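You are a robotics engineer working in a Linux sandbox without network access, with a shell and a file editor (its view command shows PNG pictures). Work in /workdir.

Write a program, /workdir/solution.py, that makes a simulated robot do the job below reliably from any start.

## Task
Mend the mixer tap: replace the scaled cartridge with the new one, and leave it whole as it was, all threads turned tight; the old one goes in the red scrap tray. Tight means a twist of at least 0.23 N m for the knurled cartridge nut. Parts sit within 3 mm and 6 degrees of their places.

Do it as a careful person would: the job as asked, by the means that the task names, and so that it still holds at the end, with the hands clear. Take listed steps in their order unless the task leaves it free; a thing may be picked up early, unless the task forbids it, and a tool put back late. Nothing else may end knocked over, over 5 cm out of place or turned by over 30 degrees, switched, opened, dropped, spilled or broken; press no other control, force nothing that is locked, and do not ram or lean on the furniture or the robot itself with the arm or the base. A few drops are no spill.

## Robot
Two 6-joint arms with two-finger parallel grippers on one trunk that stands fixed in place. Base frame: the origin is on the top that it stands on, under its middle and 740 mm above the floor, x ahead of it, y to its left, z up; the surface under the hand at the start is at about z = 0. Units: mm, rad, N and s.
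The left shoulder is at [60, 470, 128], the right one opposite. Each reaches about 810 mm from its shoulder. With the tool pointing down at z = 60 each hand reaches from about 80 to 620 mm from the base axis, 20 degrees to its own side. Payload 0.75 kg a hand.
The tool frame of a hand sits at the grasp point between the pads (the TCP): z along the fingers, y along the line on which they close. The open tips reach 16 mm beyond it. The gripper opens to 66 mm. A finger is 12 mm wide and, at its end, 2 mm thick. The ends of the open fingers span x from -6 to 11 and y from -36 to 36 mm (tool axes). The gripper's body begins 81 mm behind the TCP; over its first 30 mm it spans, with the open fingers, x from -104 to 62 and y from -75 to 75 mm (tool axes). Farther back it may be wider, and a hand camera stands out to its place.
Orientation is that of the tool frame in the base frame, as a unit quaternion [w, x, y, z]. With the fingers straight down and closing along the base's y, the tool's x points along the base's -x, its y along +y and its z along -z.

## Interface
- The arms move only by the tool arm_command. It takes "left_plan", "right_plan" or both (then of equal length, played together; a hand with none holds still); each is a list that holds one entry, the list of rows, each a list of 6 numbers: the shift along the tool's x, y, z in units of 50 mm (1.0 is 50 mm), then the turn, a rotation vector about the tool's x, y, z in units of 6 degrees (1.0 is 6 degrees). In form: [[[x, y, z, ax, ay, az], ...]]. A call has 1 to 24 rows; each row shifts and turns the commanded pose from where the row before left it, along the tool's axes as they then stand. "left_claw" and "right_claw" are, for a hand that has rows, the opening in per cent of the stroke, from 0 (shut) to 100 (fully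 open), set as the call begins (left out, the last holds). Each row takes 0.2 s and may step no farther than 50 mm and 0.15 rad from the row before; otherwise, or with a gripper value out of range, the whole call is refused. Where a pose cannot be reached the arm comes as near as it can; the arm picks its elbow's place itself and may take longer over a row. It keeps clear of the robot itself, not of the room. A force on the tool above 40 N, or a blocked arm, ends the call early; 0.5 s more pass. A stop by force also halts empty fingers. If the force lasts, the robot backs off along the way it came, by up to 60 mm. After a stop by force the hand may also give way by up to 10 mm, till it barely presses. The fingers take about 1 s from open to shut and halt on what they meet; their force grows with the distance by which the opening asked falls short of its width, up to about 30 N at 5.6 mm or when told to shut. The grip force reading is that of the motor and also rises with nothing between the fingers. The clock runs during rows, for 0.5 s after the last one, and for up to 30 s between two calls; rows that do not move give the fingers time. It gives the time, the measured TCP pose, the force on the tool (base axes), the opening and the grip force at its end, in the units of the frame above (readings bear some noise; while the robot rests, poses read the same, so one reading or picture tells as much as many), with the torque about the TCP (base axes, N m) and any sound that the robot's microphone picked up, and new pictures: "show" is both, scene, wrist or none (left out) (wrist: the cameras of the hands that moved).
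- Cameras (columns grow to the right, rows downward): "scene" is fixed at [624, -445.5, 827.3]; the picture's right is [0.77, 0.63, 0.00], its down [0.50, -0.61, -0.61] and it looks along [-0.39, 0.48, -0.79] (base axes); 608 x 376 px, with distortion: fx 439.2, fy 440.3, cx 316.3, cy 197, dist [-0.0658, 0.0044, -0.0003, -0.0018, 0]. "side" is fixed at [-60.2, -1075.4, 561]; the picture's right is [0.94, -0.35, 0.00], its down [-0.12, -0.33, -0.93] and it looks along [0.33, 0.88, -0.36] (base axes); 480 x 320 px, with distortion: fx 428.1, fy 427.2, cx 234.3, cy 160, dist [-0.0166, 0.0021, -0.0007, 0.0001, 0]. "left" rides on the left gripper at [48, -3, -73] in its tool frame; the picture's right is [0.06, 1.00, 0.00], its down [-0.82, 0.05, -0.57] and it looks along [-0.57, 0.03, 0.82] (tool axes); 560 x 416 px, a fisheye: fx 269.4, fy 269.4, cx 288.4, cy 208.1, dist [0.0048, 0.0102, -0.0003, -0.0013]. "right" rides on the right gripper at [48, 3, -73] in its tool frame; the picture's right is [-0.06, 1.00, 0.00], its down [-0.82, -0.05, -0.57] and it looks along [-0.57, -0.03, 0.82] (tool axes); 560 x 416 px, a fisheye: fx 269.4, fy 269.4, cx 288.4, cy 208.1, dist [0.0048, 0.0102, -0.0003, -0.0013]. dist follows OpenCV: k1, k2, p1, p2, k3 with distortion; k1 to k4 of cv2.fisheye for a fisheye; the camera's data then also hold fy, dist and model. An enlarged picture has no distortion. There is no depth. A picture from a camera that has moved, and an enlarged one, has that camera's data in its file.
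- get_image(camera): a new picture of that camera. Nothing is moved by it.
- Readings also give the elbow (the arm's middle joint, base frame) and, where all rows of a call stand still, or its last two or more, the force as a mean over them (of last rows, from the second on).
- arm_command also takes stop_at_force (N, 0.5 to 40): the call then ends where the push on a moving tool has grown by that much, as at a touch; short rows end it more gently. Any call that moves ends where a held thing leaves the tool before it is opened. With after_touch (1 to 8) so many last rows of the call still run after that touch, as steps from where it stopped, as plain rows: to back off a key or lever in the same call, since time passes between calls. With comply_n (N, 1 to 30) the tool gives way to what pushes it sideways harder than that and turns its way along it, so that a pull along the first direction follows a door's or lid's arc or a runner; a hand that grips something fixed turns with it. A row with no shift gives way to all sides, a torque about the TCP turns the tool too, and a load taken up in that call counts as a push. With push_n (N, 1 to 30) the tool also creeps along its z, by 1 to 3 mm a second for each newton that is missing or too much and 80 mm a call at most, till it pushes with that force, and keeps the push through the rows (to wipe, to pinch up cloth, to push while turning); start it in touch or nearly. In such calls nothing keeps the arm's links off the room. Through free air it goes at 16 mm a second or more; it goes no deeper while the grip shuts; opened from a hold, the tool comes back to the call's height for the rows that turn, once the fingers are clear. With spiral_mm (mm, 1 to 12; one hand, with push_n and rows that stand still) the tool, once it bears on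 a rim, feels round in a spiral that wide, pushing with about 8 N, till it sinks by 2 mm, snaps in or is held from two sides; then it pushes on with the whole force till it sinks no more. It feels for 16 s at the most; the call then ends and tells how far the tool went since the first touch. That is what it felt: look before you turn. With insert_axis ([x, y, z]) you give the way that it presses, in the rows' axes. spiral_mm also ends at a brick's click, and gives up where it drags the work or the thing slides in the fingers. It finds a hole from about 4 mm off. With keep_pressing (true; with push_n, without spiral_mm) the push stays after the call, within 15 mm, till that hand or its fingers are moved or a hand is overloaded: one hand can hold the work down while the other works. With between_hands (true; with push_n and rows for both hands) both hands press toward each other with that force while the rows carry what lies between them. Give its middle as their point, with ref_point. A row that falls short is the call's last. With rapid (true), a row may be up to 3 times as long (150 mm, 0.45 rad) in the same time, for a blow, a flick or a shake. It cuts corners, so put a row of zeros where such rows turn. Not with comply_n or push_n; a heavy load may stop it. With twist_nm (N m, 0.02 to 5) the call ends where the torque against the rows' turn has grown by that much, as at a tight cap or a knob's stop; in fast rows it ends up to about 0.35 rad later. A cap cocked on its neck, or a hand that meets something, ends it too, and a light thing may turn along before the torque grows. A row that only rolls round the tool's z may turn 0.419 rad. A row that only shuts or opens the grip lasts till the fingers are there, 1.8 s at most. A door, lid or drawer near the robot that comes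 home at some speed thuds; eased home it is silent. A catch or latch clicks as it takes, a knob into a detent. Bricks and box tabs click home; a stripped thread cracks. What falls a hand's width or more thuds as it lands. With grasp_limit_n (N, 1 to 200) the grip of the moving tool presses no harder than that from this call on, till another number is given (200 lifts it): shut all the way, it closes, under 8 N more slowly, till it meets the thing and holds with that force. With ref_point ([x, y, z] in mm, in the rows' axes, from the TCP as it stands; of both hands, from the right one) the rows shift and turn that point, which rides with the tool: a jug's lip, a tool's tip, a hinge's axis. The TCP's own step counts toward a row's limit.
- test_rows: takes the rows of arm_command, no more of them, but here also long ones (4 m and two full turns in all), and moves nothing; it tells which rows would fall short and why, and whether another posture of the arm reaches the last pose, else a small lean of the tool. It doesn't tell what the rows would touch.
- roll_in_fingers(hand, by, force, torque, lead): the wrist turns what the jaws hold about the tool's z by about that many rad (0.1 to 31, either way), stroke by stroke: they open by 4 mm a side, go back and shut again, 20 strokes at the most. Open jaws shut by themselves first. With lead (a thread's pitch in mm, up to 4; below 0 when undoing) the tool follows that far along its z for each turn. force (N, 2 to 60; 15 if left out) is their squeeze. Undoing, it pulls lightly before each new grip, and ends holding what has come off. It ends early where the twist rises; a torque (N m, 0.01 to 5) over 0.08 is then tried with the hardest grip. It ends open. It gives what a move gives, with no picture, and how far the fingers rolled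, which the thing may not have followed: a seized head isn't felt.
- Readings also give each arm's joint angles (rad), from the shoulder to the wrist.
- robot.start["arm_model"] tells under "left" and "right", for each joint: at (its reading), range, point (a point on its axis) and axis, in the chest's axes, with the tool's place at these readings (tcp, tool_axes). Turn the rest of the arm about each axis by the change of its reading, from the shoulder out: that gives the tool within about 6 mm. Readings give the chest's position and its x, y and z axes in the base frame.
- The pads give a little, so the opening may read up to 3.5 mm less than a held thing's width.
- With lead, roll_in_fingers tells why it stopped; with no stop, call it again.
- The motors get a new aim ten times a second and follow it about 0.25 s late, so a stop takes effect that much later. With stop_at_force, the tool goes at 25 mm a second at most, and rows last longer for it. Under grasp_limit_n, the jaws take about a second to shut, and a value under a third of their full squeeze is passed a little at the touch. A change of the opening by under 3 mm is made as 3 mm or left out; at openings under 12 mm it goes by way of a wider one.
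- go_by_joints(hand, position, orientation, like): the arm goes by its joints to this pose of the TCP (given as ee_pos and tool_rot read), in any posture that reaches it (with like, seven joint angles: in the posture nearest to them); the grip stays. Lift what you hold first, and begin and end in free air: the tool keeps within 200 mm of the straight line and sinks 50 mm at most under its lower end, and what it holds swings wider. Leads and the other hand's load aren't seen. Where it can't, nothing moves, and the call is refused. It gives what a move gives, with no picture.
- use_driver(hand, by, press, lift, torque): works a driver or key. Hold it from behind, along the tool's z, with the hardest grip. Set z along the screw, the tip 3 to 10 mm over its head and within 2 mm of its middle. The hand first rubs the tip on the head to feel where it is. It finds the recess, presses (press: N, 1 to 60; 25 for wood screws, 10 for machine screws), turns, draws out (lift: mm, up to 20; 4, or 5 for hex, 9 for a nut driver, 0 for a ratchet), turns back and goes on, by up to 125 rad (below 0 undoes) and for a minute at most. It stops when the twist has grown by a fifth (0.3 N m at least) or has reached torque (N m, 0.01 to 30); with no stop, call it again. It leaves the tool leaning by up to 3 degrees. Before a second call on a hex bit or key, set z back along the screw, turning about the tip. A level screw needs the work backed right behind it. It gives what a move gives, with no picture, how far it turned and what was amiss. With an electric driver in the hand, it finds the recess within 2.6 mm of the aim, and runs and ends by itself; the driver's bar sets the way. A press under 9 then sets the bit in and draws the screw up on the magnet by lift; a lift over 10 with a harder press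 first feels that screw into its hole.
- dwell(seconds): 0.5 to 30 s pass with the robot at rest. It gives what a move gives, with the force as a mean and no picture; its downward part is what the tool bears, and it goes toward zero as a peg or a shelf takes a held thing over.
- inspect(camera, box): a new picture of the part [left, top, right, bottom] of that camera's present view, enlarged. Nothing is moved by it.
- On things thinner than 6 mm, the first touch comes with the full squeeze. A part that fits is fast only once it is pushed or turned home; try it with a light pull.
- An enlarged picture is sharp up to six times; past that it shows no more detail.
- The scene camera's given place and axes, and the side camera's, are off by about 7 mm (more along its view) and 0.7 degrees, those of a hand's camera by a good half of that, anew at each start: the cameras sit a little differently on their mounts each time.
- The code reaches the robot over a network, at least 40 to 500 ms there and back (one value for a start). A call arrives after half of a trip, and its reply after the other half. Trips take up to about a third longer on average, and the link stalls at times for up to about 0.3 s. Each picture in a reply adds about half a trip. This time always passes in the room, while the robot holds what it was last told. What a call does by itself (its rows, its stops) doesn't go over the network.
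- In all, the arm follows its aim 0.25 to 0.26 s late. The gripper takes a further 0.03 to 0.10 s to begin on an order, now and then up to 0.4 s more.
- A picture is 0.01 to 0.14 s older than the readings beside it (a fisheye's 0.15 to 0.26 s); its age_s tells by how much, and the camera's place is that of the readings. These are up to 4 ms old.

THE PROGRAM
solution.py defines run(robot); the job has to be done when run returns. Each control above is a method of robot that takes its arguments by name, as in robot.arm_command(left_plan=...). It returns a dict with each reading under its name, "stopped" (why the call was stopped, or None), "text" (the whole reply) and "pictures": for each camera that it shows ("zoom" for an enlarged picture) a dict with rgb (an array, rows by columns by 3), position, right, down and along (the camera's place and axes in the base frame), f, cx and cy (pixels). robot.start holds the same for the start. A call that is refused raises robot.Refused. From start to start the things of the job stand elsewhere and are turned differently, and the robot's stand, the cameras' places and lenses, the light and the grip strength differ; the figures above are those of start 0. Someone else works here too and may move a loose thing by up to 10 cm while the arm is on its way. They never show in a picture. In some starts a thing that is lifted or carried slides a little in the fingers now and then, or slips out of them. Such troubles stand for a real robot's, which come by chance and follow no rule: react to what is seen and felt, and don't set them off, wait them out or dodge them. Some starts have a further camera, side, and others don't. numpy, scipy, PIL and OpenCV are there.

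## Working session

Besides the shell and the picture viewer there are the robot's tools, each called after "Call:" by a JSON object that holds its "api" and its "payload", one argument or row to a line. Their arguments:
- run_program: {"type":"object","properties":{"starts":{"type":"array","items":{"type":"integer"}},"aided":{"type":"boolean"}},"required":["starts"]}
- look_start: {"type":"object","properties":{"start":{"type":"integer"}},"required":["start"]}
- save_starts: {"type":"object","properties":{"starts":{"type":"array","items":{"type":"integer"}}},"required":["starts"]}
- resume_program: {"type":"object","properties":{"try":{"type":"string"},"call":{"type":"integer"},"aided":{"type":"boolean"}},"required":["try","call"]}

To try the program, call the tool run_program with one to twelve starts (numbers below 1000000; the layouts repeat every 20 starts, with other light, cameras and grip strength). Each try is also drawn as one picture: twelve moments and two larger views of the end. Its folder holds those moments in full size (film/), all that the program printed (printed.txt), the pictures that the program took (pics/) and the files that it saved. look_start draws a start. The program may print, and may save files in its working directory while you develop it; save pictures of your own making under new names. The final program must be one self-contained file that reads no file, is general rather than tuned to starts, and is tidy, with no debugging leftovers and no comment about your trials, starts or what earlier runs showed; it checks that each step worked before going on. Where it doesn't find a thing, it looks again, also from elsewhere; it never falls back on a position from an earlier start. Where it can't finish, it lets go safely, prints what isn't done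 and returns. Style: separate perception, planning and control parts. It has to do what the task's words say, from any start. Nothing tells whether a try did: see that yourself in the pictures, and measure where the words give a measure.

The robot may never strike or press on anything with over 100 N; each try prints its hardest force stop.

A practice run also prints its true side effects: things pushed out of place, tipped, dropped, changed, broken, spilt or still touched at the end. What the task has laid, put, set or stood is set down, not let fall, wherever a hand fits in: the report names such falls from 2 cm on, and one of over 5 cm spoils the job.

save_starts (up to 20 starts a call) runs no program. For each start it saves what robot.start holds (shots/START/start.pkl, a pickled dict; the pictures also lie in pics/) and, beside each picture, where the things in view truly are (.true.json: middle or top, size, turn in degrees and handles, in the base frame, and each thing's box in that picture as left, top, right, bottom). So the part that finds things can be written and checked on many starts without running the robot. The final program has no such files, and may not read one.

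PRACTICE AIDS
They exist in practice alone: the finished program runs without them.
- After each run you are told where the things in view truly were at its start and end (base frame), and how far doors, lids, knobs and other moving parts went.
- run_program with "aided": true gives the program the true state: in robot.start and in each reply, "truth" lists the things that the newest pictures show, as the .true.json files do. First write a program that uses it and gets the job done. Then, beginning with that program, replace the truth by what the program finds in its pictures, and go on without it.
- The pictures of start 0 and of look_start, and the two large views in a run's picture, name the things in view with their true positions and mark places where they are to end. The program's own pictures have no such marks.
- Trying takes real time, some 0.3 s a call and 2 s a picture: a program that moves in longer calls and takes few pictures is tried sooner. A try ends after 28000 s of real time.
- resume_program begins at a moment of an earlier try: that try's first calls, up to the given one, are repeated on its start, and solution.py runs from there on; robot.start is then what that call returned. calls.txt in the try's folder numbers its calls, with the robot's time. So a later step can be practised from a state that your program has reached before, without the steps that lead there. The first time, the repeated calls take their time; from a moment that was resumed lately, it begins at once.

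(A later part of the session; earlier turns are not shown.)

View /workdir/v/a.png

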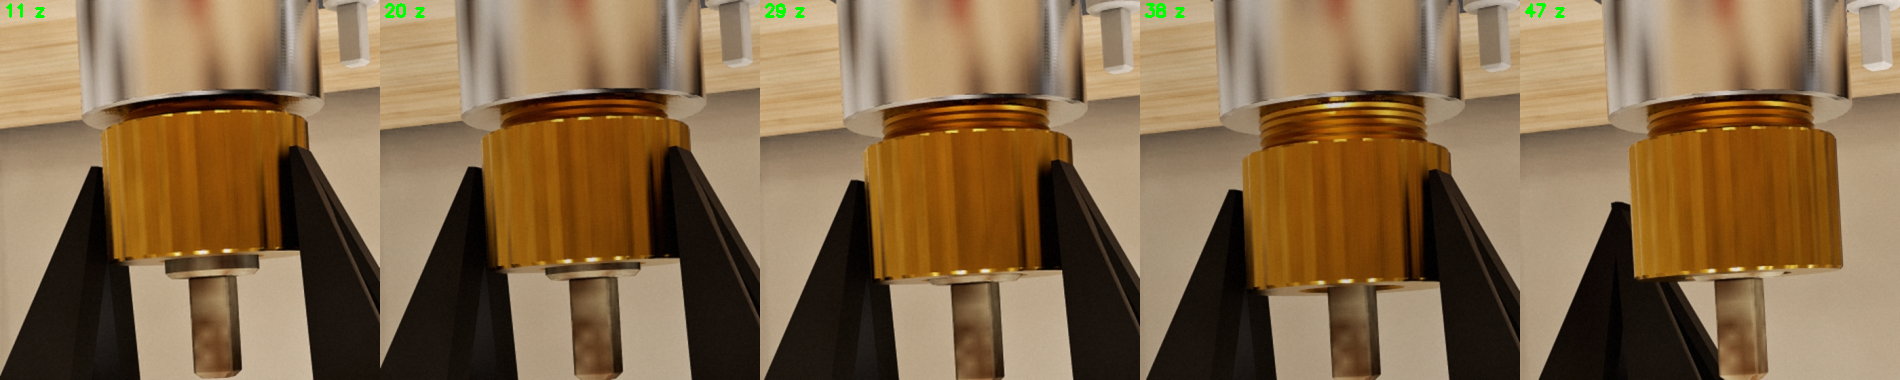

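```bash
cd /workdir; ls; ls dev runs; wc -l dev/*.py; cat dev/xbase.py; cat dev/mk.sh
```

```text
dev
pics
runs
shots
solution.py
start0
v
dev:
cams4.pkl
core.py
e1.py
e2.py
e3.py
e4.py
e5.py
e6.py
kin.py
mk.sh
mont.py
p1.py
t_finger.py
t_finger2.py
t_finger3.py
t_geo.py
t_geo2.py
xbase.py
xper.py

runs:
002_start0
003_start16
004_start16
006_start16
007_start16
008_start16
009_start16
010_start16
  151 dev/core.py
   15 dev/e1.py
   19 dev/e2.py
   14 dev/e3.py
   15 dev/e4.py
   12 dev/e5.py
   13 dev/e6.py
   32 dev/kin.py
   22 dev/mont.py
   67 dev/p1.py
   23 dev/t_finger.py
   45 dev/t_finger2.py
   34 dev/t_finger3.py
   16 dev/t_geo.py
   34 dev/t_geo2.py
   63 dev/xbase.py
  105 dev/xper.py
  680 total
import numpy as np, cv2, pickle
from scipy.spatial.transform import Rotation as Rot
np.set_printoptions(precision=2,suppress=True,linewidth=200)
DOWN=np.diag([-1.,1.,-1.])
def pose(R=np.eye(3),p=(0,0,0)):
    T=np.eye(4);T[:3,:3]=R;T[:3,3]=p;return T
def rv(v): return Rot.from_rotvec(v).as_matrix()
def down(p,yaw=0,pitch=0): return pose(rv([0,0,np.radians(yaw)])@DOWN@rv([0,np.radians(pitch),0]),p)
def rpose(r,h):
    w,x,y,z=r[h+'_tool_rot']; return pose(Rot.from_quat([x,y,z,w]).as_matrix(),r[h+'_ee_pos'])
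class X:
    def __init__(s,robot):
        s.robot=robot; s.last=robot.start; s.log=[('start',{},dict(robot.start))]
    def call(s,name,tag='',**k):
        r=getattr(s.robot,name)(**k)
        if 'clock' in r and 'left_ee_pos' in r: s.last=r
        rr=dict(r); rr['state']={a:b for a,b in s.last.items() if a not in('pictures','text','truth')}
        s.log.append((name+':'+tag,k,rr)); return r
    def T(s,h): return rpose(s.last,h)
    def rows(s,h,dp,dR,step=25,astep=.12,n=None):
        R=s.T(h)[:3,:3]; w=Rot.from_matrix(dR).as_rotvec()
        n=n or int(max(1,np.ceil(np.linalg.norm(dp)/step),np.ceil(np.linalg.norm(w)/astep)))
        rows=[]
        for i in range(n):
            rows.append(list(R.T@dp/n/50)+list(R.T@w/n/np.radians(6))); R=rv(w/n)@R
        return [[float(v) for v in r] for r in rows]
    def shift(s,h,dp,dR=np.eye(3),claw=None,step=25,n=None,astep=.12,**k):
        rows=s.rows(h,np.array(dp,float),dR,step,astep,n)
        for i in range(0,len(rows),24):
            a={h+'_plan':[rows[i:i+24]]}
            if claw is not None: a[h+'_claw']=claw
            r=s.call('arm_command',**a,**k)
            if r['stopped']: print('stopped',r['stopped']); break
        return r
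    def go(s,h,T,it=1,**k):
        for i in range(it):
            C=s.T(h); r=s.shift(h,T[:3,3]-C[:3,3],T[:3,:3]@C[:3,:3].T,**k)
        return r
    def claw(s,h,c,n=6,**k): return s.call('arm_command',**{h+'_plan':[[[0]*6]*n],h+'_claw':c},**k)
    def pic(s,cam,tag=''): return s.call('get_image',tag,camera=cam)['pictures'][cam]
    def zoom(s,cam,box,tag=''): return s.call('inspect',tag,camera=cam,box=[int(b) for b in box])['pictures']['zoom']
    def pr(s,h,tag=''):
        r=s.last; print(tag,r['clock'],r[h+'_ee_pos'],'F',r[h+'_contact_force'],'T',r[h+'_wrist_torque'],'o',r[h+'_opening'],r[h+'_finger_force'],r['stopped'] or '')
    def save(s): pickle.dump(s.log,open('log.pkl','wb'))
def proj(pic,P):
    R=np.array([pic['right'],pic['down'],pic['along']]); Q=(np.atleast_2d(P)-pic['position'])@R.T
    if pic.get('model')=='fisheye':
        r=np.hypot(Q[:,0],Q[:,1])+1e-9; t=np.arctan2(r,Q[:,2]); k=pic['dist']; d=t*(1+k[0]*t**2+k[1]*t**4+k[2]*t**6+k[3]*t**8)
        xy=Q[:,:2]*(d/r)[:,None]
    else:
        xy=Q[:,:2]/Q[:,2:]
        if 'dist' in pic:
            k=pic['dist']; r2=(xy**2).sum(1,keepdims=True); xy=xy*(1+k[0]*r2+k[1]*r2**2)
    return xy*[pic['f'],pic.get('fy',pic['f'])]+[pic['cx'],pic['cy']]
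def truth(r,name): return next((t for t in r['truth'] if t['name']==name),None)
def rays(pic,uv):
    xy=(np.atleast_2d(uv)-[pic['cx'],pic['cy']])/[pic['f'],pic.get('fy',pic['f'])]
    if pic.get('model')=='fisheye':
        d=np.hypot(*xy.T)+1e-12; t=d.copy(); k=pic['dist']
        for i in range(8): t=d/(1+k[0]*t**2+k[1]*t**4+k[2]*t**6+k[3]*t**8)
        return np.c_[xy*(np.sin(t)/d)[:,None],np.cos(t)]
    v=np.c_[xy,np.ones(len(xy))]; return v/np.linalg.norm(v,axis=1)[:,None]
def campose(pic): return pose(Rot.from_matrix(np.array([pic['right'],pic['down'],pic['along']]).T).as_matrix(),pic['position'])
cat xbase.py core.py xper.py $1 > ../solution.py
```

```bash
cd /workdir; cat dev/core.py; cat dev/xper.py; cat dev/kin.py
```

```text
import numpy as np, cv2
from scipy.spatial.transform import Rotation
np.set_printoptions(precision=2,suppress=True,linewidth=200)

def turn(vector):
    return cv2.Rodrigues(np.asarray(vector, float))[0]

def turn_of(matrix):
    return Rotation.from_matrix(matrix).as_rotvec()

def frame(rotation=np.eye(3), position=(0, 0, 0)):
    result = np.eye(4)
    result[:3, :3], result[:3, 3] = rotation, position
    return result

def inverse(pose):
    return frame(pose[:3, :3].T, -pose[:3, :3].T @ pose[:3, 3])

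def carry(pose, points):
    return np.asarray(points, float) @ pose[:3, :3].T + pose[:3, 3]

def nudged(pose, change):
    return frame(turn(change[3:]) @ pose[:3, :3], pose[:3, 3] + change[:3])

def gap(goal, pose):
    return np.r_[goal[:3, 3] - pose[:3, 3], turn_of(goal[:3, :3] @ pose[:3, :3].T)]

def unit(vectors):
    vectors = np.asarray(vectors, float)
    return vectors / (np.linalg.norm(vectors, axis=-1, keepdims=True) + 1e-12)

class View:
    def __init__(self, picture):
        self.rgb = np.asarray(picture["rgb"], np.float32)
        self.soft = cv2.GaussianBlur(self.rgb, (0, 0), 0.8)
        axes = np.array([picture["right"], picture["down"], picture["along"]]).T
        self.pose = frame(Rotation.from_matrix(axes).as_matrix(), picture["position"])
        self.focal = np.array([picture["f"], picture.get("fy", picture["f"])])
        self.centre = np.array([picture["cx"], picture["cy"]])
        self.fisheye = picture.get("model") == "fisheye"
        self.dist = np.asarray(picture.get("dist", np.zeros(5)), float)
        self.size = np.array(self.rgb.shape[1::-1])

    def _stretch(self, square):
        k = self.dist
        higher = square ** 3 * (k[2] + k[3] * square) if self.fisheye else 0
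        return 1 + square * (k[0] + k[1] * square) + higher

    def project(self, points):
        radius = np.hypot(points[..., 0], points[..., 1]) + 1e-9
        angle = np.arctan2(radius, points[..., 2])
        spread = angle if self.fisheye else np.tan(np.minimum(angle, 1.2))
        scale = spread * self._stretch(spread ** 2) / radius
        return points[..., :2] * scale[..., None] * self.focal + self.centre

    def rays(self, pixels):
        flat = (np.asarray(pixels, float) - self.centre) / self.focal
        radius = np.linalg.norm(flat, axis=-1) + 1e-12
        spread = radius
        for _ in range(6):
            spread = radius / self._stretch(spread ** 2)
        angle = spread if self.fisheye else np.arctan(spread)
        return np.concatenate([flat * (np.sin(angle) / radius)[..., None], np.cos(angle)[..., None]], -1)

    def shows(self, pixels, margin=3):
        inside = ((pixels > margin) & (pixels < self.size - 1 - margin)).all(-1)
        if self.fisheye:
            inside &= np.linalg.norm(pixels - self.centre, axis=-1) < 1.08 * self.focal[0] - margin
        return inside

    def sample(self, pixels, image=None):
        image = self.soft if image is None else image
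        flat = pixels.reshape(-1, 2).astype(np.float32)
        flat = np.pad(flat, ((0, -len(flat) % 256), (0, 0))).reshape(-1, 256, 2)
        values = cv2.remap(image, flat, None, cv2.INTER_LINEAR, borderMode=cv2.BORDER_REPLICATE)
        return values.reshape(-1, *image.shape[2:])[:pixels.size // 2].reshape(*pixels.shape[:-1], *image.shape[2:])

def segment(start, end, count):
    """Edge points and, in the second layer, points a little farther along the edge."""
    start, end = np.asarray(start, float), np.asarray(end, float)
    points = start + (np.arange(count)[:, None] + 0.5) / count * (end - start)
    return np.stack([points, points + 0.05 * unit(end - start)], 1)

def any_step(before, after):
    return np.linalg.norm(after - before, axis=-1) / 1.7

def darker_inside(before, after):
    return (after - before).mean(-1)

def normals_of(view, edge):
    pixels = view.project(edge)
    along = unit(pixels[:, 1] - pixels[:, 0])
    return pixels[:, 0], np.stack([along[:, 1], -along[:, 0]], 1), along

def find_steps(view, edge, reach, contrast, weakest):
    pixels, normal, along = normals_of(view, edge)
    pace = 0.5
    offsets = np.arange(-reach - 2, reach + 2.01, pace)
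    line = pixels[:, None] + offsets[None, :, None] * normal[:, None]
    colours = sum(view.sample(line + s * along[:, None]) for s in (-1.5, 0, 1.5)) / 3
    strength = contrast(colours[:, :-4], colours[:, 4:]) * view.shows(line[:, 2:-2])
    low, mid, high = strength[:, :-2], strength[:, 1:-1], strength[:, 2:]
    peaks = np.where((mid > low) & (mid >= high) & (mid > weakest) & (low != 0) & (high != 0), mid, 0)
    exact = offsets[3:-3] + pace * 0.5 * (high - low) / np.maximum(2 * mid - low - high, 1e-6)
    best = np.argsort(-peaks, 1)[:, :3]
    found = (pixels * normal).sum(1)[:, None] + np.take_along_axis(exact, best, 1)
    return normal, found, np.take_along_axis(peaks, best, 1)

class Edges:
    def __init__(self, view, model, contrast=any_step, weakest=4.0, seen=None, weight=1.0):
        self.view, self.model, self.contrast, self.weakest, self.seen, self.weight = view, model, contrast, weakest, seen, weight

def fit_edges(groups, start, spread, reaches, prior=None, ret=False):
    state, spread = np.array(start, float), np.asarray(spread, float)
    prior = state.copy() if prior is None else prior
    for reach in reaches:
        marks = []
        for g in groups:
            edge = g.model(state)
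            keep = g.view.shows(g.view.project(edge[:, 0]))
            if g.seen is not None:
                keep &= g.seen(state)
            if keep.any():
                marks.append((g, keep) + find_steps(g.view, edge[keep], reach, g.contrast, g.weakest))
        if not marks:
            return None
        def across(values):
            return np.concatenate([(g.view.project(g.model(values)[keep, 0]) * normal).sum(1) for g, keep, normal, _, _ in marks])
        found = np.concatenate([m[3] for m in marks])
        power = np.concatenate([m[4] / (m[4] + 3 * m[0].weakest) * np.sqrt(m[4] / (m[4][:, :1] + 1e-6)) for m in marks])
        trust = np.concatenate([np.full(len(m[2]), m[0].weight) for m in marks])
        base, origin = across(state), state.copy()
        slope = np.stack([(across(state + 1e-3 * d) - base) / 1e-3 for d in np.diag(spread)], 1)
        rows = np.arange(len(base))
        for width in np.geomspace(max(reach / 2, 0.6), max(reach / 6, 0.5), 6):
            miss = found - (base + slope @ ((state - origin) / spread))[:, None]
            fits = power / (1 + (miss / width) ** 2) ** 2
            choice = fits.argmax(1)
            miss, weight = miss[rows, choice], fits[rows, choice] * trust / width ** 2
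            normal_matrix = slope.T @ (slope * weight[:, None]) + np.eye(len(state))
            state = state + spread * np.linalg.solve(normal_matrix, slope.T @ (weight * miss) - (state - prior) / spread)
    good = (np.abs(miss) < 1.0) & (weight > 0)
    cov = np.linalg.inv(normal_matrix) * np.outer(spread, spread)
    if ret: return state, good, cov, miss, marks
    return state, good.mean(), good.sum(), cov

def draw(view, edges, scale=2, gamma=.8, col=(0,255,0), img=None):
    im = img if img is not None else cv2.resize(np.clip(255*(view.rgb/255)**gamma,0,255).astype(np.uint8),None,fx=scale,fy=scale,interpolation=cv2.INTER_CUBIC)
    uv=view.project(edges[:,0] if edges.ndim==3 else edges)
    for u in uv[view.shows(uv,0)]: cv2.circle(im,tuple(np.round(((u+.5)*scale-.5)*8).astype(int).tolist()),8,col,-1,cv2.LINE_AA,3)
    return im
MOUNT={'left':frame(turn([-0.49,-0.4611,1.4593]),[47.6,-2.9,-72.6]),'right':frame(turn([-0.4687,-0.4981,1.575]),[47.6,2.9,-72.6])}
FINGER=np.array([[8.35, -0.06, 16.35], [-2.63, -0.09, 16.32], [-26.18, 6.65, -50.23], [7.75, 2.42, 14.79], [17.6, 24.64, -34.56]])
_c=np.array([47.6,0,-72.6]); FINGER=(FINGER-_c)@turn([0,np.radians(.35),0]).T+_c-[.3,0,0]
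def finger_edges(o):
    A,B,C,A2,D=FINGER; out=[]
    for s in(1,-1):
        m=lambda p:(p+[0,o/2,0])*[1,s,1]
        for a,b,n,lo,hi in[(A,B,8,.15,.85),(B,C,24,.05,.9),(D,A2,24,.2,.96)]:
            p,q=m(a+(b-a)*lo),m(a+(b-a)*hi)
            out.append(segment(q,p,n) if s==1 else segment(p,q,n))
    return np.concatenate(out)
def find_mount(v,h,o):
    M=MOUNT[h]; E=finger_edges(o)
    px,n,_=normals_of(v,carry(inverse(M),E))
    D=np.mgrid[-12:12.1:1,-11:11.1:1,-12:12.1:2].reshape(3,-1).T
    px=v.project(carry(inverse(M),E[None,::2,0]-D[:,None])); g=np.log(v.soft.mean(2)+10); n=n[::2]
    a,b=v.sample(px-3*n,g),v.sample(px+3*n,g)
    x0=np.r_[D[np.clip(b-a,-.5,.7).sum(1).argmax()],0,0,0]
    x,f,n,cov=fit_edges([Edges(v,lambda x:carry(inverse(nudged(M,x)),E),darker_inside,8)],x0,np.r_[[4]*3,[.004]*3],[6,3,3],prior=np.zeros(6))
    return nudged(M,x),f
def loop(corners,pitch):
    corners=np.asarray(corners,float)
    return np.concatenate([segment(a,b,max(2,int(np.linalg.norm(b-a)/pitch))) for a,b in zip(corners,np.roll(corners,-1,0))])
def rect(x0,x1,y0,y1,z,pitch): return loop([(x0,y0,z),(x0,y1,z),(x1,y1,z),(x1,y0,z)],pitch)
def board_edges(i=2,p=6): return rect(-150+i,130-i,-330+i,330-i,9,p)
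def wood_outside(before,after):
    warm=after[...,0]-after[...,2]-(before[...,0]-before[...,2])
    return np.minimum((after-before)[...,1],3*warm+10)
def finger_free(v,mount,o,px):
    A,B,C,A2,D=FINGER
    mask=np.zeros(v.rgb.shape[:2],np.uint8)
    for s in(1,-1):
        ring=np.array([A,B,C,[-28,7,-62],[10,60,-70],[28,60,-55],[20,27,-40],D,A2])
        pts=loop((ring+[0,o/2,0])*[1,s,1],3)[:,0]
        cv2.fillPoly(mask,[np.round(v.project(carry(inverse(mount),pts))).astype(np.int32)],1)
    return cv2.dilate(mask,np.ones((9,9),np.uint8))
def locate(v,cam0,mount,o,wide=True,B=board_edges()):
    mask=finger_free(v,mount,o,None).astype(np.float32)
    x0=np.zeros(6)
    tcp=lambda x:nudged(cam0@inverse(mount),x)@mount
    if wide:
        px,n,_=normals_of(v,carry(inverse(cam0),B)); 
        D=np.radians(np.mgrid[-9:9.1:1.,-9:9.1:1.,-9:9.1:1.5].reshape(3,-1).T)
        T=cam0@inverse(mount); Rs=Rotation.from_rotvec(D).as_matrix()
        pts=carry(inverse(mount),np.einsum('ni,dij->dnj',B[::3,0]-T[:3,3],Rs)@T[:3,:3]); px=v.project(pts); n=n[::3]
        sc=np.clip(wood_outside(v.sample(px-6*n),v.sample(px+6*n)),-20,50)*v.shows(px)*(v.sample(px,mask)==0)
        x0[3:]=D[sc.sum(1).argmax()]
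    model=lambda x:carry(inverse(tcp(x)),B)
    g=Edges(v,model,wood_outside,12,seen=lambda x:v.sample(v.project(model(x)[:,0]),mask)==0)
    x,good,cov,miss,mk=fit_edges([g],x0,np.r_[[10]*3,[.06]*3],[14,8,4,3] if wide else [6,3,3],prior=np.zeros(6),ret=True)
    return tcp(x),x,good,cov,miss

def ring(r,z,n=60,c=(0,0)):
    a=np.arange(n)*2*np.pi/n; return np.stack([np.c_[c[0]+r*np.cos(a+d),c[1]+r*np.sin(a+d),np.full(n,z)] for d in(0,-.002)],1)
def hidden(P,eye):
    t=np.linspace(.02,1,60)[:,None,None]; Q=P+(eye-P)*t; r=np.hypot(Q[...,0],Q[...,1]); z=Q[...,2]
    return (((r<26)&(z>47)&(z<169))|((Q[...,0]<0)&(Q[...,0]>-114)&(abs(Q[...,1])<17)&(z>60)&(z<100))|((Q[...,0]<0)&(Q[...,0]>-80)&(abs(Q[...,1])<11)&(z>156)&(z<169))).any(0)
_b=np.array([(-40,-56,46),(-40,56,46),(40,56,46),(40,-56,46.)])
BLOCK=np.concatenate([segment(a,b,30) for a,b in zip(_b,np.roll(_b,-1,0))])
def wood_inside(b,a): return (b[...,0]-b[...,2])-(a[...,0]-a[...,2])
def locate2(views,T,mount,o,reaches=(14,8,4,3),spread=(6,.03)):
    groups=[]; eye=(T@mount)[:3,3]; B=board_edges(2.5)
    bs=~hidden(BLOCK[:,0],eye)&np.repeat([eye[0]>-40,eye[1]<56,eye[0]<40,eye[1]>-56],30); ds=~hidden(B[:,0],eye)
    for v in views:
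        mask=finger_free(v,mount,o,None).astype(np.float32)
        for E,con,s0 in((B,wood_outside,ds),(BLOCK,wood_inside,bs)):
            model=lambda x,E=E:carry(inverse(nudged(T,x)@mount),E)
            groups.append(Edges(v,model,con,12,seen=lambda x,v=v,mask=mask,model=model,s0=s0:s0&(v.sample(v.project(model(x)[:,0]),mask)==0)))
    x,f,n,cov=fit_edges(groups,np.zeros(6),np.repeat(spread,3),reaches)
    return nudged(T,x),f,np.sqrt(np.diag(cov))
class Rig(X):
    def __init__(s,robot,tap):
        X.__init__(s,robot); s.tap=np.array([tap[0],tap[1],0.]); s.err={}; s.mount={}
    def calib(s,h):
        v=View(s.pic(h,'cal')); o=s.last[h+'_opening']; s.mount[h],f=find_mount(v,h,o); s.err[h]=np.zeros(6); T=s.true(h)
        cam,x,good,cov,miss=locate(v,T@s.mount[h],s.mount[h],o)
        T2,f,sd=locate2([v],cam@inverse(s.mount[h]),s.mount[h],o); s.err[h]=gap(T2,T); print('cal',h,s.err[h]*[1,1,1,57,57,57],round(f,2),sd[:3])
    def read(s,h): return frame(position=-s.tap)@s.T(h)
    def true(s,h): return nudged(s.read(h),s.err[h])
    def look(s,h,tag='look',pic=None):
        v=View(pic or s.pic(h,tag)); T,f,sd=locate2([v],s.true(h),s.mount[h],s.last[h+'_opening'],spread=(3,.015)); s.err[h]=gap(T,s.read(h))
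        s.log[-1][2]['est']=(h,T,s.mount[h]); print(tag,h,T[:3,3],'err',s.err[h]*[1,1,1,57,57,57],round(f,2),sd[:3]); return T
    def to(s,h,T,it=1,**k):
        for i in range(it):
            g=gap(T,s.true(h)); r=s.shift(h,g[:3],turn(g[3:]),**k)
        return r
    def zoomat(s,h,P,rad,tag='z'):
        cam=s.true(h)@s.mount[h]; v=View(s.robot.start['pictures'][h] if h in s.robot.start['pictures'] else s.pic(h)); q=carry(inverse(cam),P); c=v.project(q); w=min(150,269*rad/np.linalg.norm(q)); c=np.clip(c,w,[560-w,416-w])
        p=s.zoom(h,[c[0]-w,c[1]-w,c[0]+w,c[1]+w],tag); s.log[-1][2]['est']=(h,s.true(h),s.mount[h]); return p
    def stash(s): pickle.dump(s.log,open('log.pkl','wb')); pass
def resumed(robot,tap,err,mount):
    x=Rig(robot,tap); x.err={h:np.array(e) for h,e in err.items()}; x.mount={h:frame(turn(m[3:]),m[:3]) for h,m in mount.items()}; return x
def _zoomat(s,h,P,rad,tag='z'):
    cam=s.true(h)@s.mount[h]; q=carry(inverse(cam),P); t=np.arctan2(np.hypot(q[0],q[1]),q[2]); c=q[:2]/np.hypot(q[0],q[1])*t*269.4+[288.4,208.1]; w=min(150,269*rad/np.linalg.norm(q)); c=np.clip(c,w,[560-w,416-w])
    p=s.zoom(h,[c[0]-w,c[1]-w,c[0]+w,c[1]+w],tag); s.log[-1][2]['est']=(h,s.true(h),s.mount[h]); return p
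Rig.zoomat=_zoomat
def tr(r,*names):
    for t in r.get('truth',[]):
        if any(n in t['name'] for n in names): print('   ',t['name'],t.get('centre'),t.get('size'),t.get('yaw'),t.get('tilt'),t.get('foot_top_z'))
M16={'left': [44.72437, -1.36118, -70.00105, -0.49246, -0.464, 1.46582], 'right': [46.82258, 6.55573, -67.57552, -0.46736, -0.4962, 1.58096]}
E16={'left': [-0.59456, 2.57304, 4.0377, -0.02725, 0.03483, -0.01736], 'right': [-1.55873, 8.50716, 0.35509, 0.0011, 0.03047, -0.05356]}
def extra(r): return [l for l in r['text'].split('\n') if not l.startswith(('left_','right_','chest','clock','left joints','right joints'))]
def roll(x,h,ang,dz=0,pace=.3,**k):
    n=int(np.ceil(abs(ang)/pace)); return x.call('arm_command',**{h+'_plan':[[[0,0,-dz/50/n,0,0,ang/n/np.radians(6)]]*n]},**k)
def q6(x,h): return x.last[h+'_joint angles'][6]
from xbase import *
class Kin:
    def __init__(s,start,h):
        m=start['arm_model'][h]; keep=[i for i,a in enumerate(m['axis']) if np.linalg.norm(a)>.5]
        s.keep=keep; s.at=np.array(m['at'])[keep]; s.rng=np.array(m['range'])[keep]; c=np.array(start['chest position'])
        s.pt=np.array(m['point'])[keep]+c; s.ax=np.array(m['axis'])[keep]; s.ax/=np.linalg.norm(s.ax,axis=1)[:,None]
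        s.T0=pose(Rot.from_matrix(np.array(m['tool_axes']).T).as_matrix(),np.array(m['tcp'])+c)
    def fk(s,q):
        T=np.eye(4); A=[];P=[]
        for a,p,d in zip(s.ax,s.pt,np.array(q)-s.at):
            A.append(T[:3,:3]@a);P.append(T[:3,:3]@p+T[:3,3]); R=rv(a*d); T=T@pose(R,p-R@p)
        T=T@s.T0; A=np.array(A); J=np.vstack([np.cross(A,T[:3,3]-np.array(P)).T,A.T]); return T,J
    def ik(s,T,q=None):
        q=np.array(s.at if q is None else q,float)
        for i in range(60):
            C,J=s.fk(q); e=np.r_[T[:3,3]-C[:3,3],200*Rot.from_matrix(T[:3,:3]@C[:3,:3].T).as_rotvec()]; J=J*np.array([1,1,1,200,200,200])[:,None]
            if np.linalg.norm(e)<.02: break
            d=np.linalg.solve(J.T@J+25*np.eye(6),J.T@e); q=np.clip(q+d*min(1,.3/np.abs(d).max()),s.rng[:,0],s.rng[:,1])
        return q,np.linalg.norm(e)
    def q(s,r,h): return np.array(r[h+'_joint angles'])[s.keep]
if __name__=='__main__':
    from mont import *
    L=load(4); K=Kin(L[0][2],'right')
    for n,k,r in L[1:30]:
        if n.startswith('arm'):
            T,J=K.fk(K.q(r,'right')); M=rpose(r,'right'); print(T[:3,3]-M[:3,3],np.degrees(Rot.from_matrix(T[:3,:3]@M[:3,:3].T).as_rotvec()),K.q(r,'right'))
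    for d in [470,490,510,520,538,546,555,563,580,590,610]:
        o=[]
        for tilt in [0,5,10,20,30,45]:
            zs=[z for z in range(20,330,4) if (lambda q,e: e<.1 and q[4]<2.157 and q[2]>.08)(*K.ik(down([60+d*.6,-470+d*.8,z],53.1,-tilt)))]
            o.append(max(zs) if zs else 0)
        print(d,o)
```

```bash
cd /workdir; cat dev/mont.py; for i in 3 4 5 6; do echo "--- e$i"; cat dev/e$i.py; done; cat runs/010_start16/calls.txt | tail -40; cat runs/010_start16/printed.txt | tail -40; ls runs/010_start16 runs/010_start16/film
```

```text
import pickle,sys,cv2,numpy as np
def load(run): 
    import glob
    return pickle.load(open(glob.glob(f'/workdir/runs/{int(run):03d}_*/log.pkl')[0],'rb'))
def pics(log,tag=None):
    out=[]
    for i,(n,k,r) in enumerate(log):
        for c,p in r.get('pictures',{}).items():
            if tag is None or n.split(':')[-1] in tag.split(','): out.append((i,n,c,p,r))
    return out
def mont(ims,cols,w,fn='/workdir/v/a.png',labels=None):
    h=max(int(round(i.shape[0]*w/i.shape[1])) for i in ims); T=[]
    for j,i in enumerate(ims):
        i=cv2.resize(i,(w,int(round(i.shape[0]*w/i.shape[1]))),interpolation=cv2.INTER_AREA if w<i.shape[1] else cv2.INTER_CUBIC); o=np.zeros((h,w,3),np.uint8); o[:i.shape[0]]=i
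        if labels: cv2.putText(o,str(labels[j]),(4,16),0,.55,(0,255,0),2)
        T.append(o)
    while len(T)%cols: T.append(T[0]*0)
    cv2.imwrite(fn,np.vstack([np.hstack(T[r:r+cols]) for r in range(0,len(T),cols)])[:,:,::-1])
if __name__=='__main__':
    P=pics(load(sys.argv[1]),sys.argv[2])
    if len(sys.argv)>5: P=eval('P['+sys.argv[5]+']')
    mont([p[3]['rgb'] for p in P],int(sys.argv[3]),int(sys.argv[4]),labels=[f'{p[0]} {p[1].split(":")[-1]}' for p in P])
--- e3
def run(robot):
    x=resumed(robot,[320,30],E16,M16); h='left'
    try:
        x.to(h,down([-55,280,200])); x.to(h,down([-55,280,80])); x.look(h); x.to(h,down([-55,280,40]),it=2); x.look(h); x.zoomat(h,[-55,280,30],45)
        for i in range(6):
            x.shift(h,[0,0,-2.5]); x.pr(h)
        x.claw(h,80); x.shift(h,[0,0,50]); x.zoomat(h,[-70,280,30],60); tr(x.log[-1][2],'lever')
        x.to(h,down([-55,280,200])); x.to(h,down([2.5,0,200]),claw=100); x.look(h); x.zoomat(h,[0,0,140],40)
        x.to(h,down([2.5,0,165]),it=2); x.look(h); x.zoomat(h,[0,0,140],40)
        x.to(h,down([2.5,0,136]),it=3); x.look(h); x.claw(h,0); x.pr(h,'cover');x.zoomat(h,[0,0,140],40)
        for i in range(5):
            x.shift(h,[0,0,3]); x.pr(h)
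        x.zoomat('right',[0,0,135],45); tr(x.log[-1][2],'cover','nut')
    finally: x.stash()
--- e4
def run(robot):
    x=resumed(robot,[320,30],E16,M16); h='left'
    try:
        x.zoomat('right',[0,0,135],45)
        x.to(h,down([2.5,0,215])); x.zoomat('right',[0,0,150],55); x.zoomat(h,[0,0,200],45)
        x.to(h,down([-90,130,215]));  x.to(h,down([-90,130,60])); x.look(h); x.zoomat(h,[-90,130,45],45)
        r=x.shift(h,[0,0,-22],stop_at_force=8); x.pr(h)
        x.claw(h,100); x.shift(h,[0,0,50]); x.zoomat(h,[-90,130,30],50); tr(x.log[-1][2],'cover')
        x.to(h,down([-90,130,200])); x.to(h,down([0,0,200],-60),claw=100); x.look(h); x.zoomat(h,[0,0,130],40)
        x.to(h,down([0,0,165],-60),it=2); x.look(h); x.zoomat(h,[0,0,130],40)
        x.to(h,down([0,0,131],-60),it=2); x.look(h); x.claw(h,0); x.pr(h,'nut');x.zoomat(h,[0,0,125],40); x.zoomat('right',[0,0,125],45)
        for k in range(3):
            r=x.call('roll_in_fingers',hand=h,by=-6.28,lead=-1.5,force=20); x.pr(h); print([l for l in r['text'].split('\n') if ':' not in l or not l.startswith(('left_','right_','chest','clock'))])
            x.zoomat('right',[0,0,125],45); tr(x.log[-1][2],'nut')
    finally: x.stash()
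--- e5
def run(robot):
    x=resumed(robot,[320,30],E16,M16); h='left'
    try:
        x.claw(h,85)
        x.to('right',down([-50,-200,150],75,-55)); x.look('right')
        x.to(h,down([0,0,133],-60),it=1); x.look(h); x.pr(h)
        for k in range(7):
            r=x.call('roll_in_fingers',hand=h,by=-3.14,lead=-1.5,force=20); x.pr(h); print(extra(r))
            x.zoomat('right',[0,0,125],45); tr(x.log[-1][2],'nut')
            if 'off' in r['text']: break
        print(r.keys())
    finally: x.stash()
--- e6
def run(robot):
    x=resumed(robot,[320,30],E16,M16); h='left'
    try:
        x.claw(h,85)
        x.to('right',down([-40,-150,150],75,-55)); x.look('right')
        x.to(h,down([0,0,133],-60),it=1); x.pr(h)
        for k in range(5):
            x.claw(h,78); roll(x,h,q6(x,h)+2.7,pace=.4); x.claw(h,0); x.pr(h)
            for j in range(3):
                r=roll(x,h,-1.8,.43); x.pr(h,str(q6(x,h))); 
            x.zoomat('right',[0,0,125],35); tr(x.log[-1][2],'nut','scaled')
            x.shift(h,[0,0,5]); x.pr(h,'pull'); x.shift(h,[0,0,-5]); x.pr(h,'back')
    finally: x.stash()
108 114.4 s arm_command
109 114.6 s inspect
110 115.7 s arm_command
111 116.7 s arm_command
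112 118.8 s arm_command
113 122.5 s arm_command
114 124.8 s arm_command
115 126.9 s arm_command
116 128.8 s arm_command
117 130.8 s arm_command
118 131.0 s inspect
119 132.1 s arm_command
120 133.1 s arm_command
121 135.2 s arm_command
122 138.8 s arm_command
123 141.0 s arm_command
124 142.9 s arm_command
125 144.8 s arm_command
126 146.8 s arm_command
127 147.1 s inspect
128 148.1 s arm_command
129 149.1 s arm_command
130 151.2 s arm_command
131 155.0 s arm_command
132 157.1 s arm_command
133 159.3 s arm_command
134 161.3 s arm_command
135 163.2 s arm_command
136 163.5 s inspect
137 164.5 s arm_command
138 165.5 s arm_command
139 167.6 s arm_command
140 171.3 s arm_command
141 173.8 s arm_command
142 176.1 s arm_command
143 178.0 s arm_command
144 180.1 s arm_command
145 180.3 s inspect
146 181.5 s arm_command
147 182.5 s arm_command
 108.4 [321.2, 28.0, 128.6] F [0.9, 0.2, 1.3] T [0.17, 0.14, -0.01] o 39.3 32.3 
-0.911 110.4 [321.4, 28.0, 128.9] F [-4.6, 8.7, 0.2] T [-0.23, -0.03, -0.08] o 39.3 32.5 
0.887 112.4 [321.3, 28.1, 129.4] F [-2.9, 6.6, -2.5] T [-0.33, -0.17, -0.12] o 39.3 32.4 
2.688 114.4 [321.3, 28.0, 129.9] F [-7.8, 17.2, -7.1] T [-0.49, 0.0, -0.03] o 39.3 32.1 
    knurled cartridge nut [320.0, 30.0, 122.0] [41.0, 40.0, 26.0] -140.0 0 [109.0, 135.0]
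    scaled cartridge [320.0, 30.0, 130.0] [25.0, 25.0, 58.0] -90.0 0 [101.0, 159.0]
pull 115.7 [321.1, 27.8, 130.0] F [-8.6, 15.5, -14.2] T [-0.39, -0.36, -0.04] o 39.3 31.8 
back 116.7 [321.2, 27.9, 130.0] F [2.9, -3.4, 2.0] T [0.35, 0.28, -0.06] o 39.3 32.0 
 124.8 [322.1, 27.1, 129.0] F [3.5, -4.2, -0.4] T [0.16, 0.06, 0.01] o 39.3 32.1 
-0.904 126.9 [321.9, 28.9, 129.2] F [-4.7, 9.5, -0.5] T [-0.25, -0.22, -0.1] o 39.3 32.2 
0.892 128.8 [320.1, 28.3, 129.7] F [-3.1, 5.3, -3.6] T [0.02, 0.19, -0.03] o 39.3 32.3 
2.693 130.8 [321.3, 26.7, 130.1] F [5.6, -8.5, 2.0] T [0.2, 0.6, -0.04] o 39.3 31.7 
    knurled cartridge nut [320.0, 30.0, 124.0] [41.0, 40.0, 26.0] 169.0 0 [111.0, 137.0]
    scaled cartridge [320.0, 30.0, 130.0] [25.0, 25.0, 58.0] -90.0 0 [101.0, 159.0]
pull 132.1 [321.2, 26.6, 130.2] F [-5.9, 12.2, -9.4] T [-0.48, -0.04, -0.06] o 39.3 32.0 
back 133.1 [321.3, 26.7, 130.1] F [5.1, -6.9, 2.7] T [0.24, 0.54, -0.02] o 39.3 31.3 
 141.0 [322.1, 27.1, 130.7] F [6.9, -10.9, 3.4] T [0.32, 0.24, 0.05] o 39.3 31.8 
-0.908 142.9 [321.9, 28.9, 131.2] F [6.3, -9.6, 5.5] T [0.05, 0.31, -0.05] o 39.3 31.9 
0.888 144.8 [320.3, 28.2, 131.4] F [-2.7, 4.8, -3.2] T [-0.05, 0.29, -0.01] o 39.3 32.3 
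2.686 146.8 [321.4, 26.9, 131.7] F [-6.9, 13.5, -8.3] T [-0.44, 0.1, -0.03] o 39.3 32.0 
    knurled cartridge nut [320.0, 30.0, 125.0] [41.0, 40.0, 26.0] 117.0 0 [112.0, 138.0]
    scaled cartridge [320.0, 30.0, 130.0] [25.0, 25.0, 58.0] -90.0 0 [101.0, 159.0]
pull 148.1 [321.4, 26.9, 131.8] F [-8.1, 14.3, -16.2] T [-0.44, -0.39, -0.04] o 39.3 31.9 
back 149.1 [321.4, 26.9, 131.7] F [4.0, -6.4, -0.2] T [0.3, 0.14, -0.04] o 39.3 31.8 
 157.1 [321.8, 27.4, 131.6] F [0.0, 0.4, -0.7] T [-0.12, -0.03, -0.02] o 39.3 31.7 
-0.908 159.3 [321.6, 28.6, 131.9] F [0.4, 0.5, -0.3] T [-0.1, 0.01, -0.06] o 39.3 32.1 
0.894 161.3 [320.9, 27.7, 132.1] F [-3.5, 6.8, 0.1] T [-0.14, 0.03, 0.01] o 39.3 31.6 
2.7 163.2 [321.2, 27.4, 134.0] F [-4.6, 9.0, -5.7] T [-0.26, -0.04, -0.04] o 39.3 32.0 
    knurled cartridge nut [320.0, 30.0, 128.0] [41.0, 40.0, 26.0] 67.0 2 [114.0, 142.0]
    scaled cartridge [320.0, 30.0, 130.0] [25.0, 25.0, 58.0] -90.0 0 [101.0, 159.0]
pull 164.5 [321.6, 26.7, 139.7] F [-5.7, 9.7, -4.7] T [-0.37, -0.08, -0.03] o 39.3 32.0 
back 165.5 [321.9, 25.9, 137.9] F [4.7, -6.5, 2.9] T [0.34, 0.17, 0.01] o 39.3 31.4 
 173.8 [321.3, 27.7, 133.8] F [-0.7, 3.2, 0.6] T [-0.05, 0.0, 0.04] o 39.3 31.8 
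-1.077 176.1 [347.5, 45.2, 135.4] F [-8.3, 11.5, -3.9] T [-0.31, -0.18, 0.03] o 0.0 24.6 stopped in row 6 (left hand): the held thing left the tool; the commanded pose is now the measured one
0.709 178.0 [349.7, 46.9, 135.5] F [1.8, 0.5, 0.4] T [-0.28, -0.01, -0.06] o 0.0 25.3 
2.513 180.1 [349.0, 45.9, 135.4] F [-1.7, 2.0, -0.8] T [-0.02, -0.11, -0.01] o 0.0 25.0 
    knurled cartridge nut [319.0, 31.0, 125.0] [41.0, 40.0, 26.0] -9.0 0 [112.0, 138.0]
    scaled cartridge [319.0, 31.0, 130.0] [25.0, 25.0, 58.0] -88.0 0 [101.0, 159.0]
pull 181.5 [348.6, 46.5, 136.2] F [-4.4, 6.5, -5.2] T [-0.27, -0.21, -0.04] o 0.0 24.9 
back 182.5 [348.9, 45.5, 135.6] F [6.6, -9.3, 6.3] T [0.25, 0.2, 0.02] o 0.0 24.9 
runs/010_start16:
calls.txt
film
film.png
log.pkl
pics
printed.txt
solution.py

runs/010_start16/film:
00_97s.png
01_102s.png
02_108s.png
03_114s.png
04_122s.png
05_131s.png
06_139s.png
07_147s.png
08_155s.png
09_163s.png
10_174s.png
11_183s.png
```

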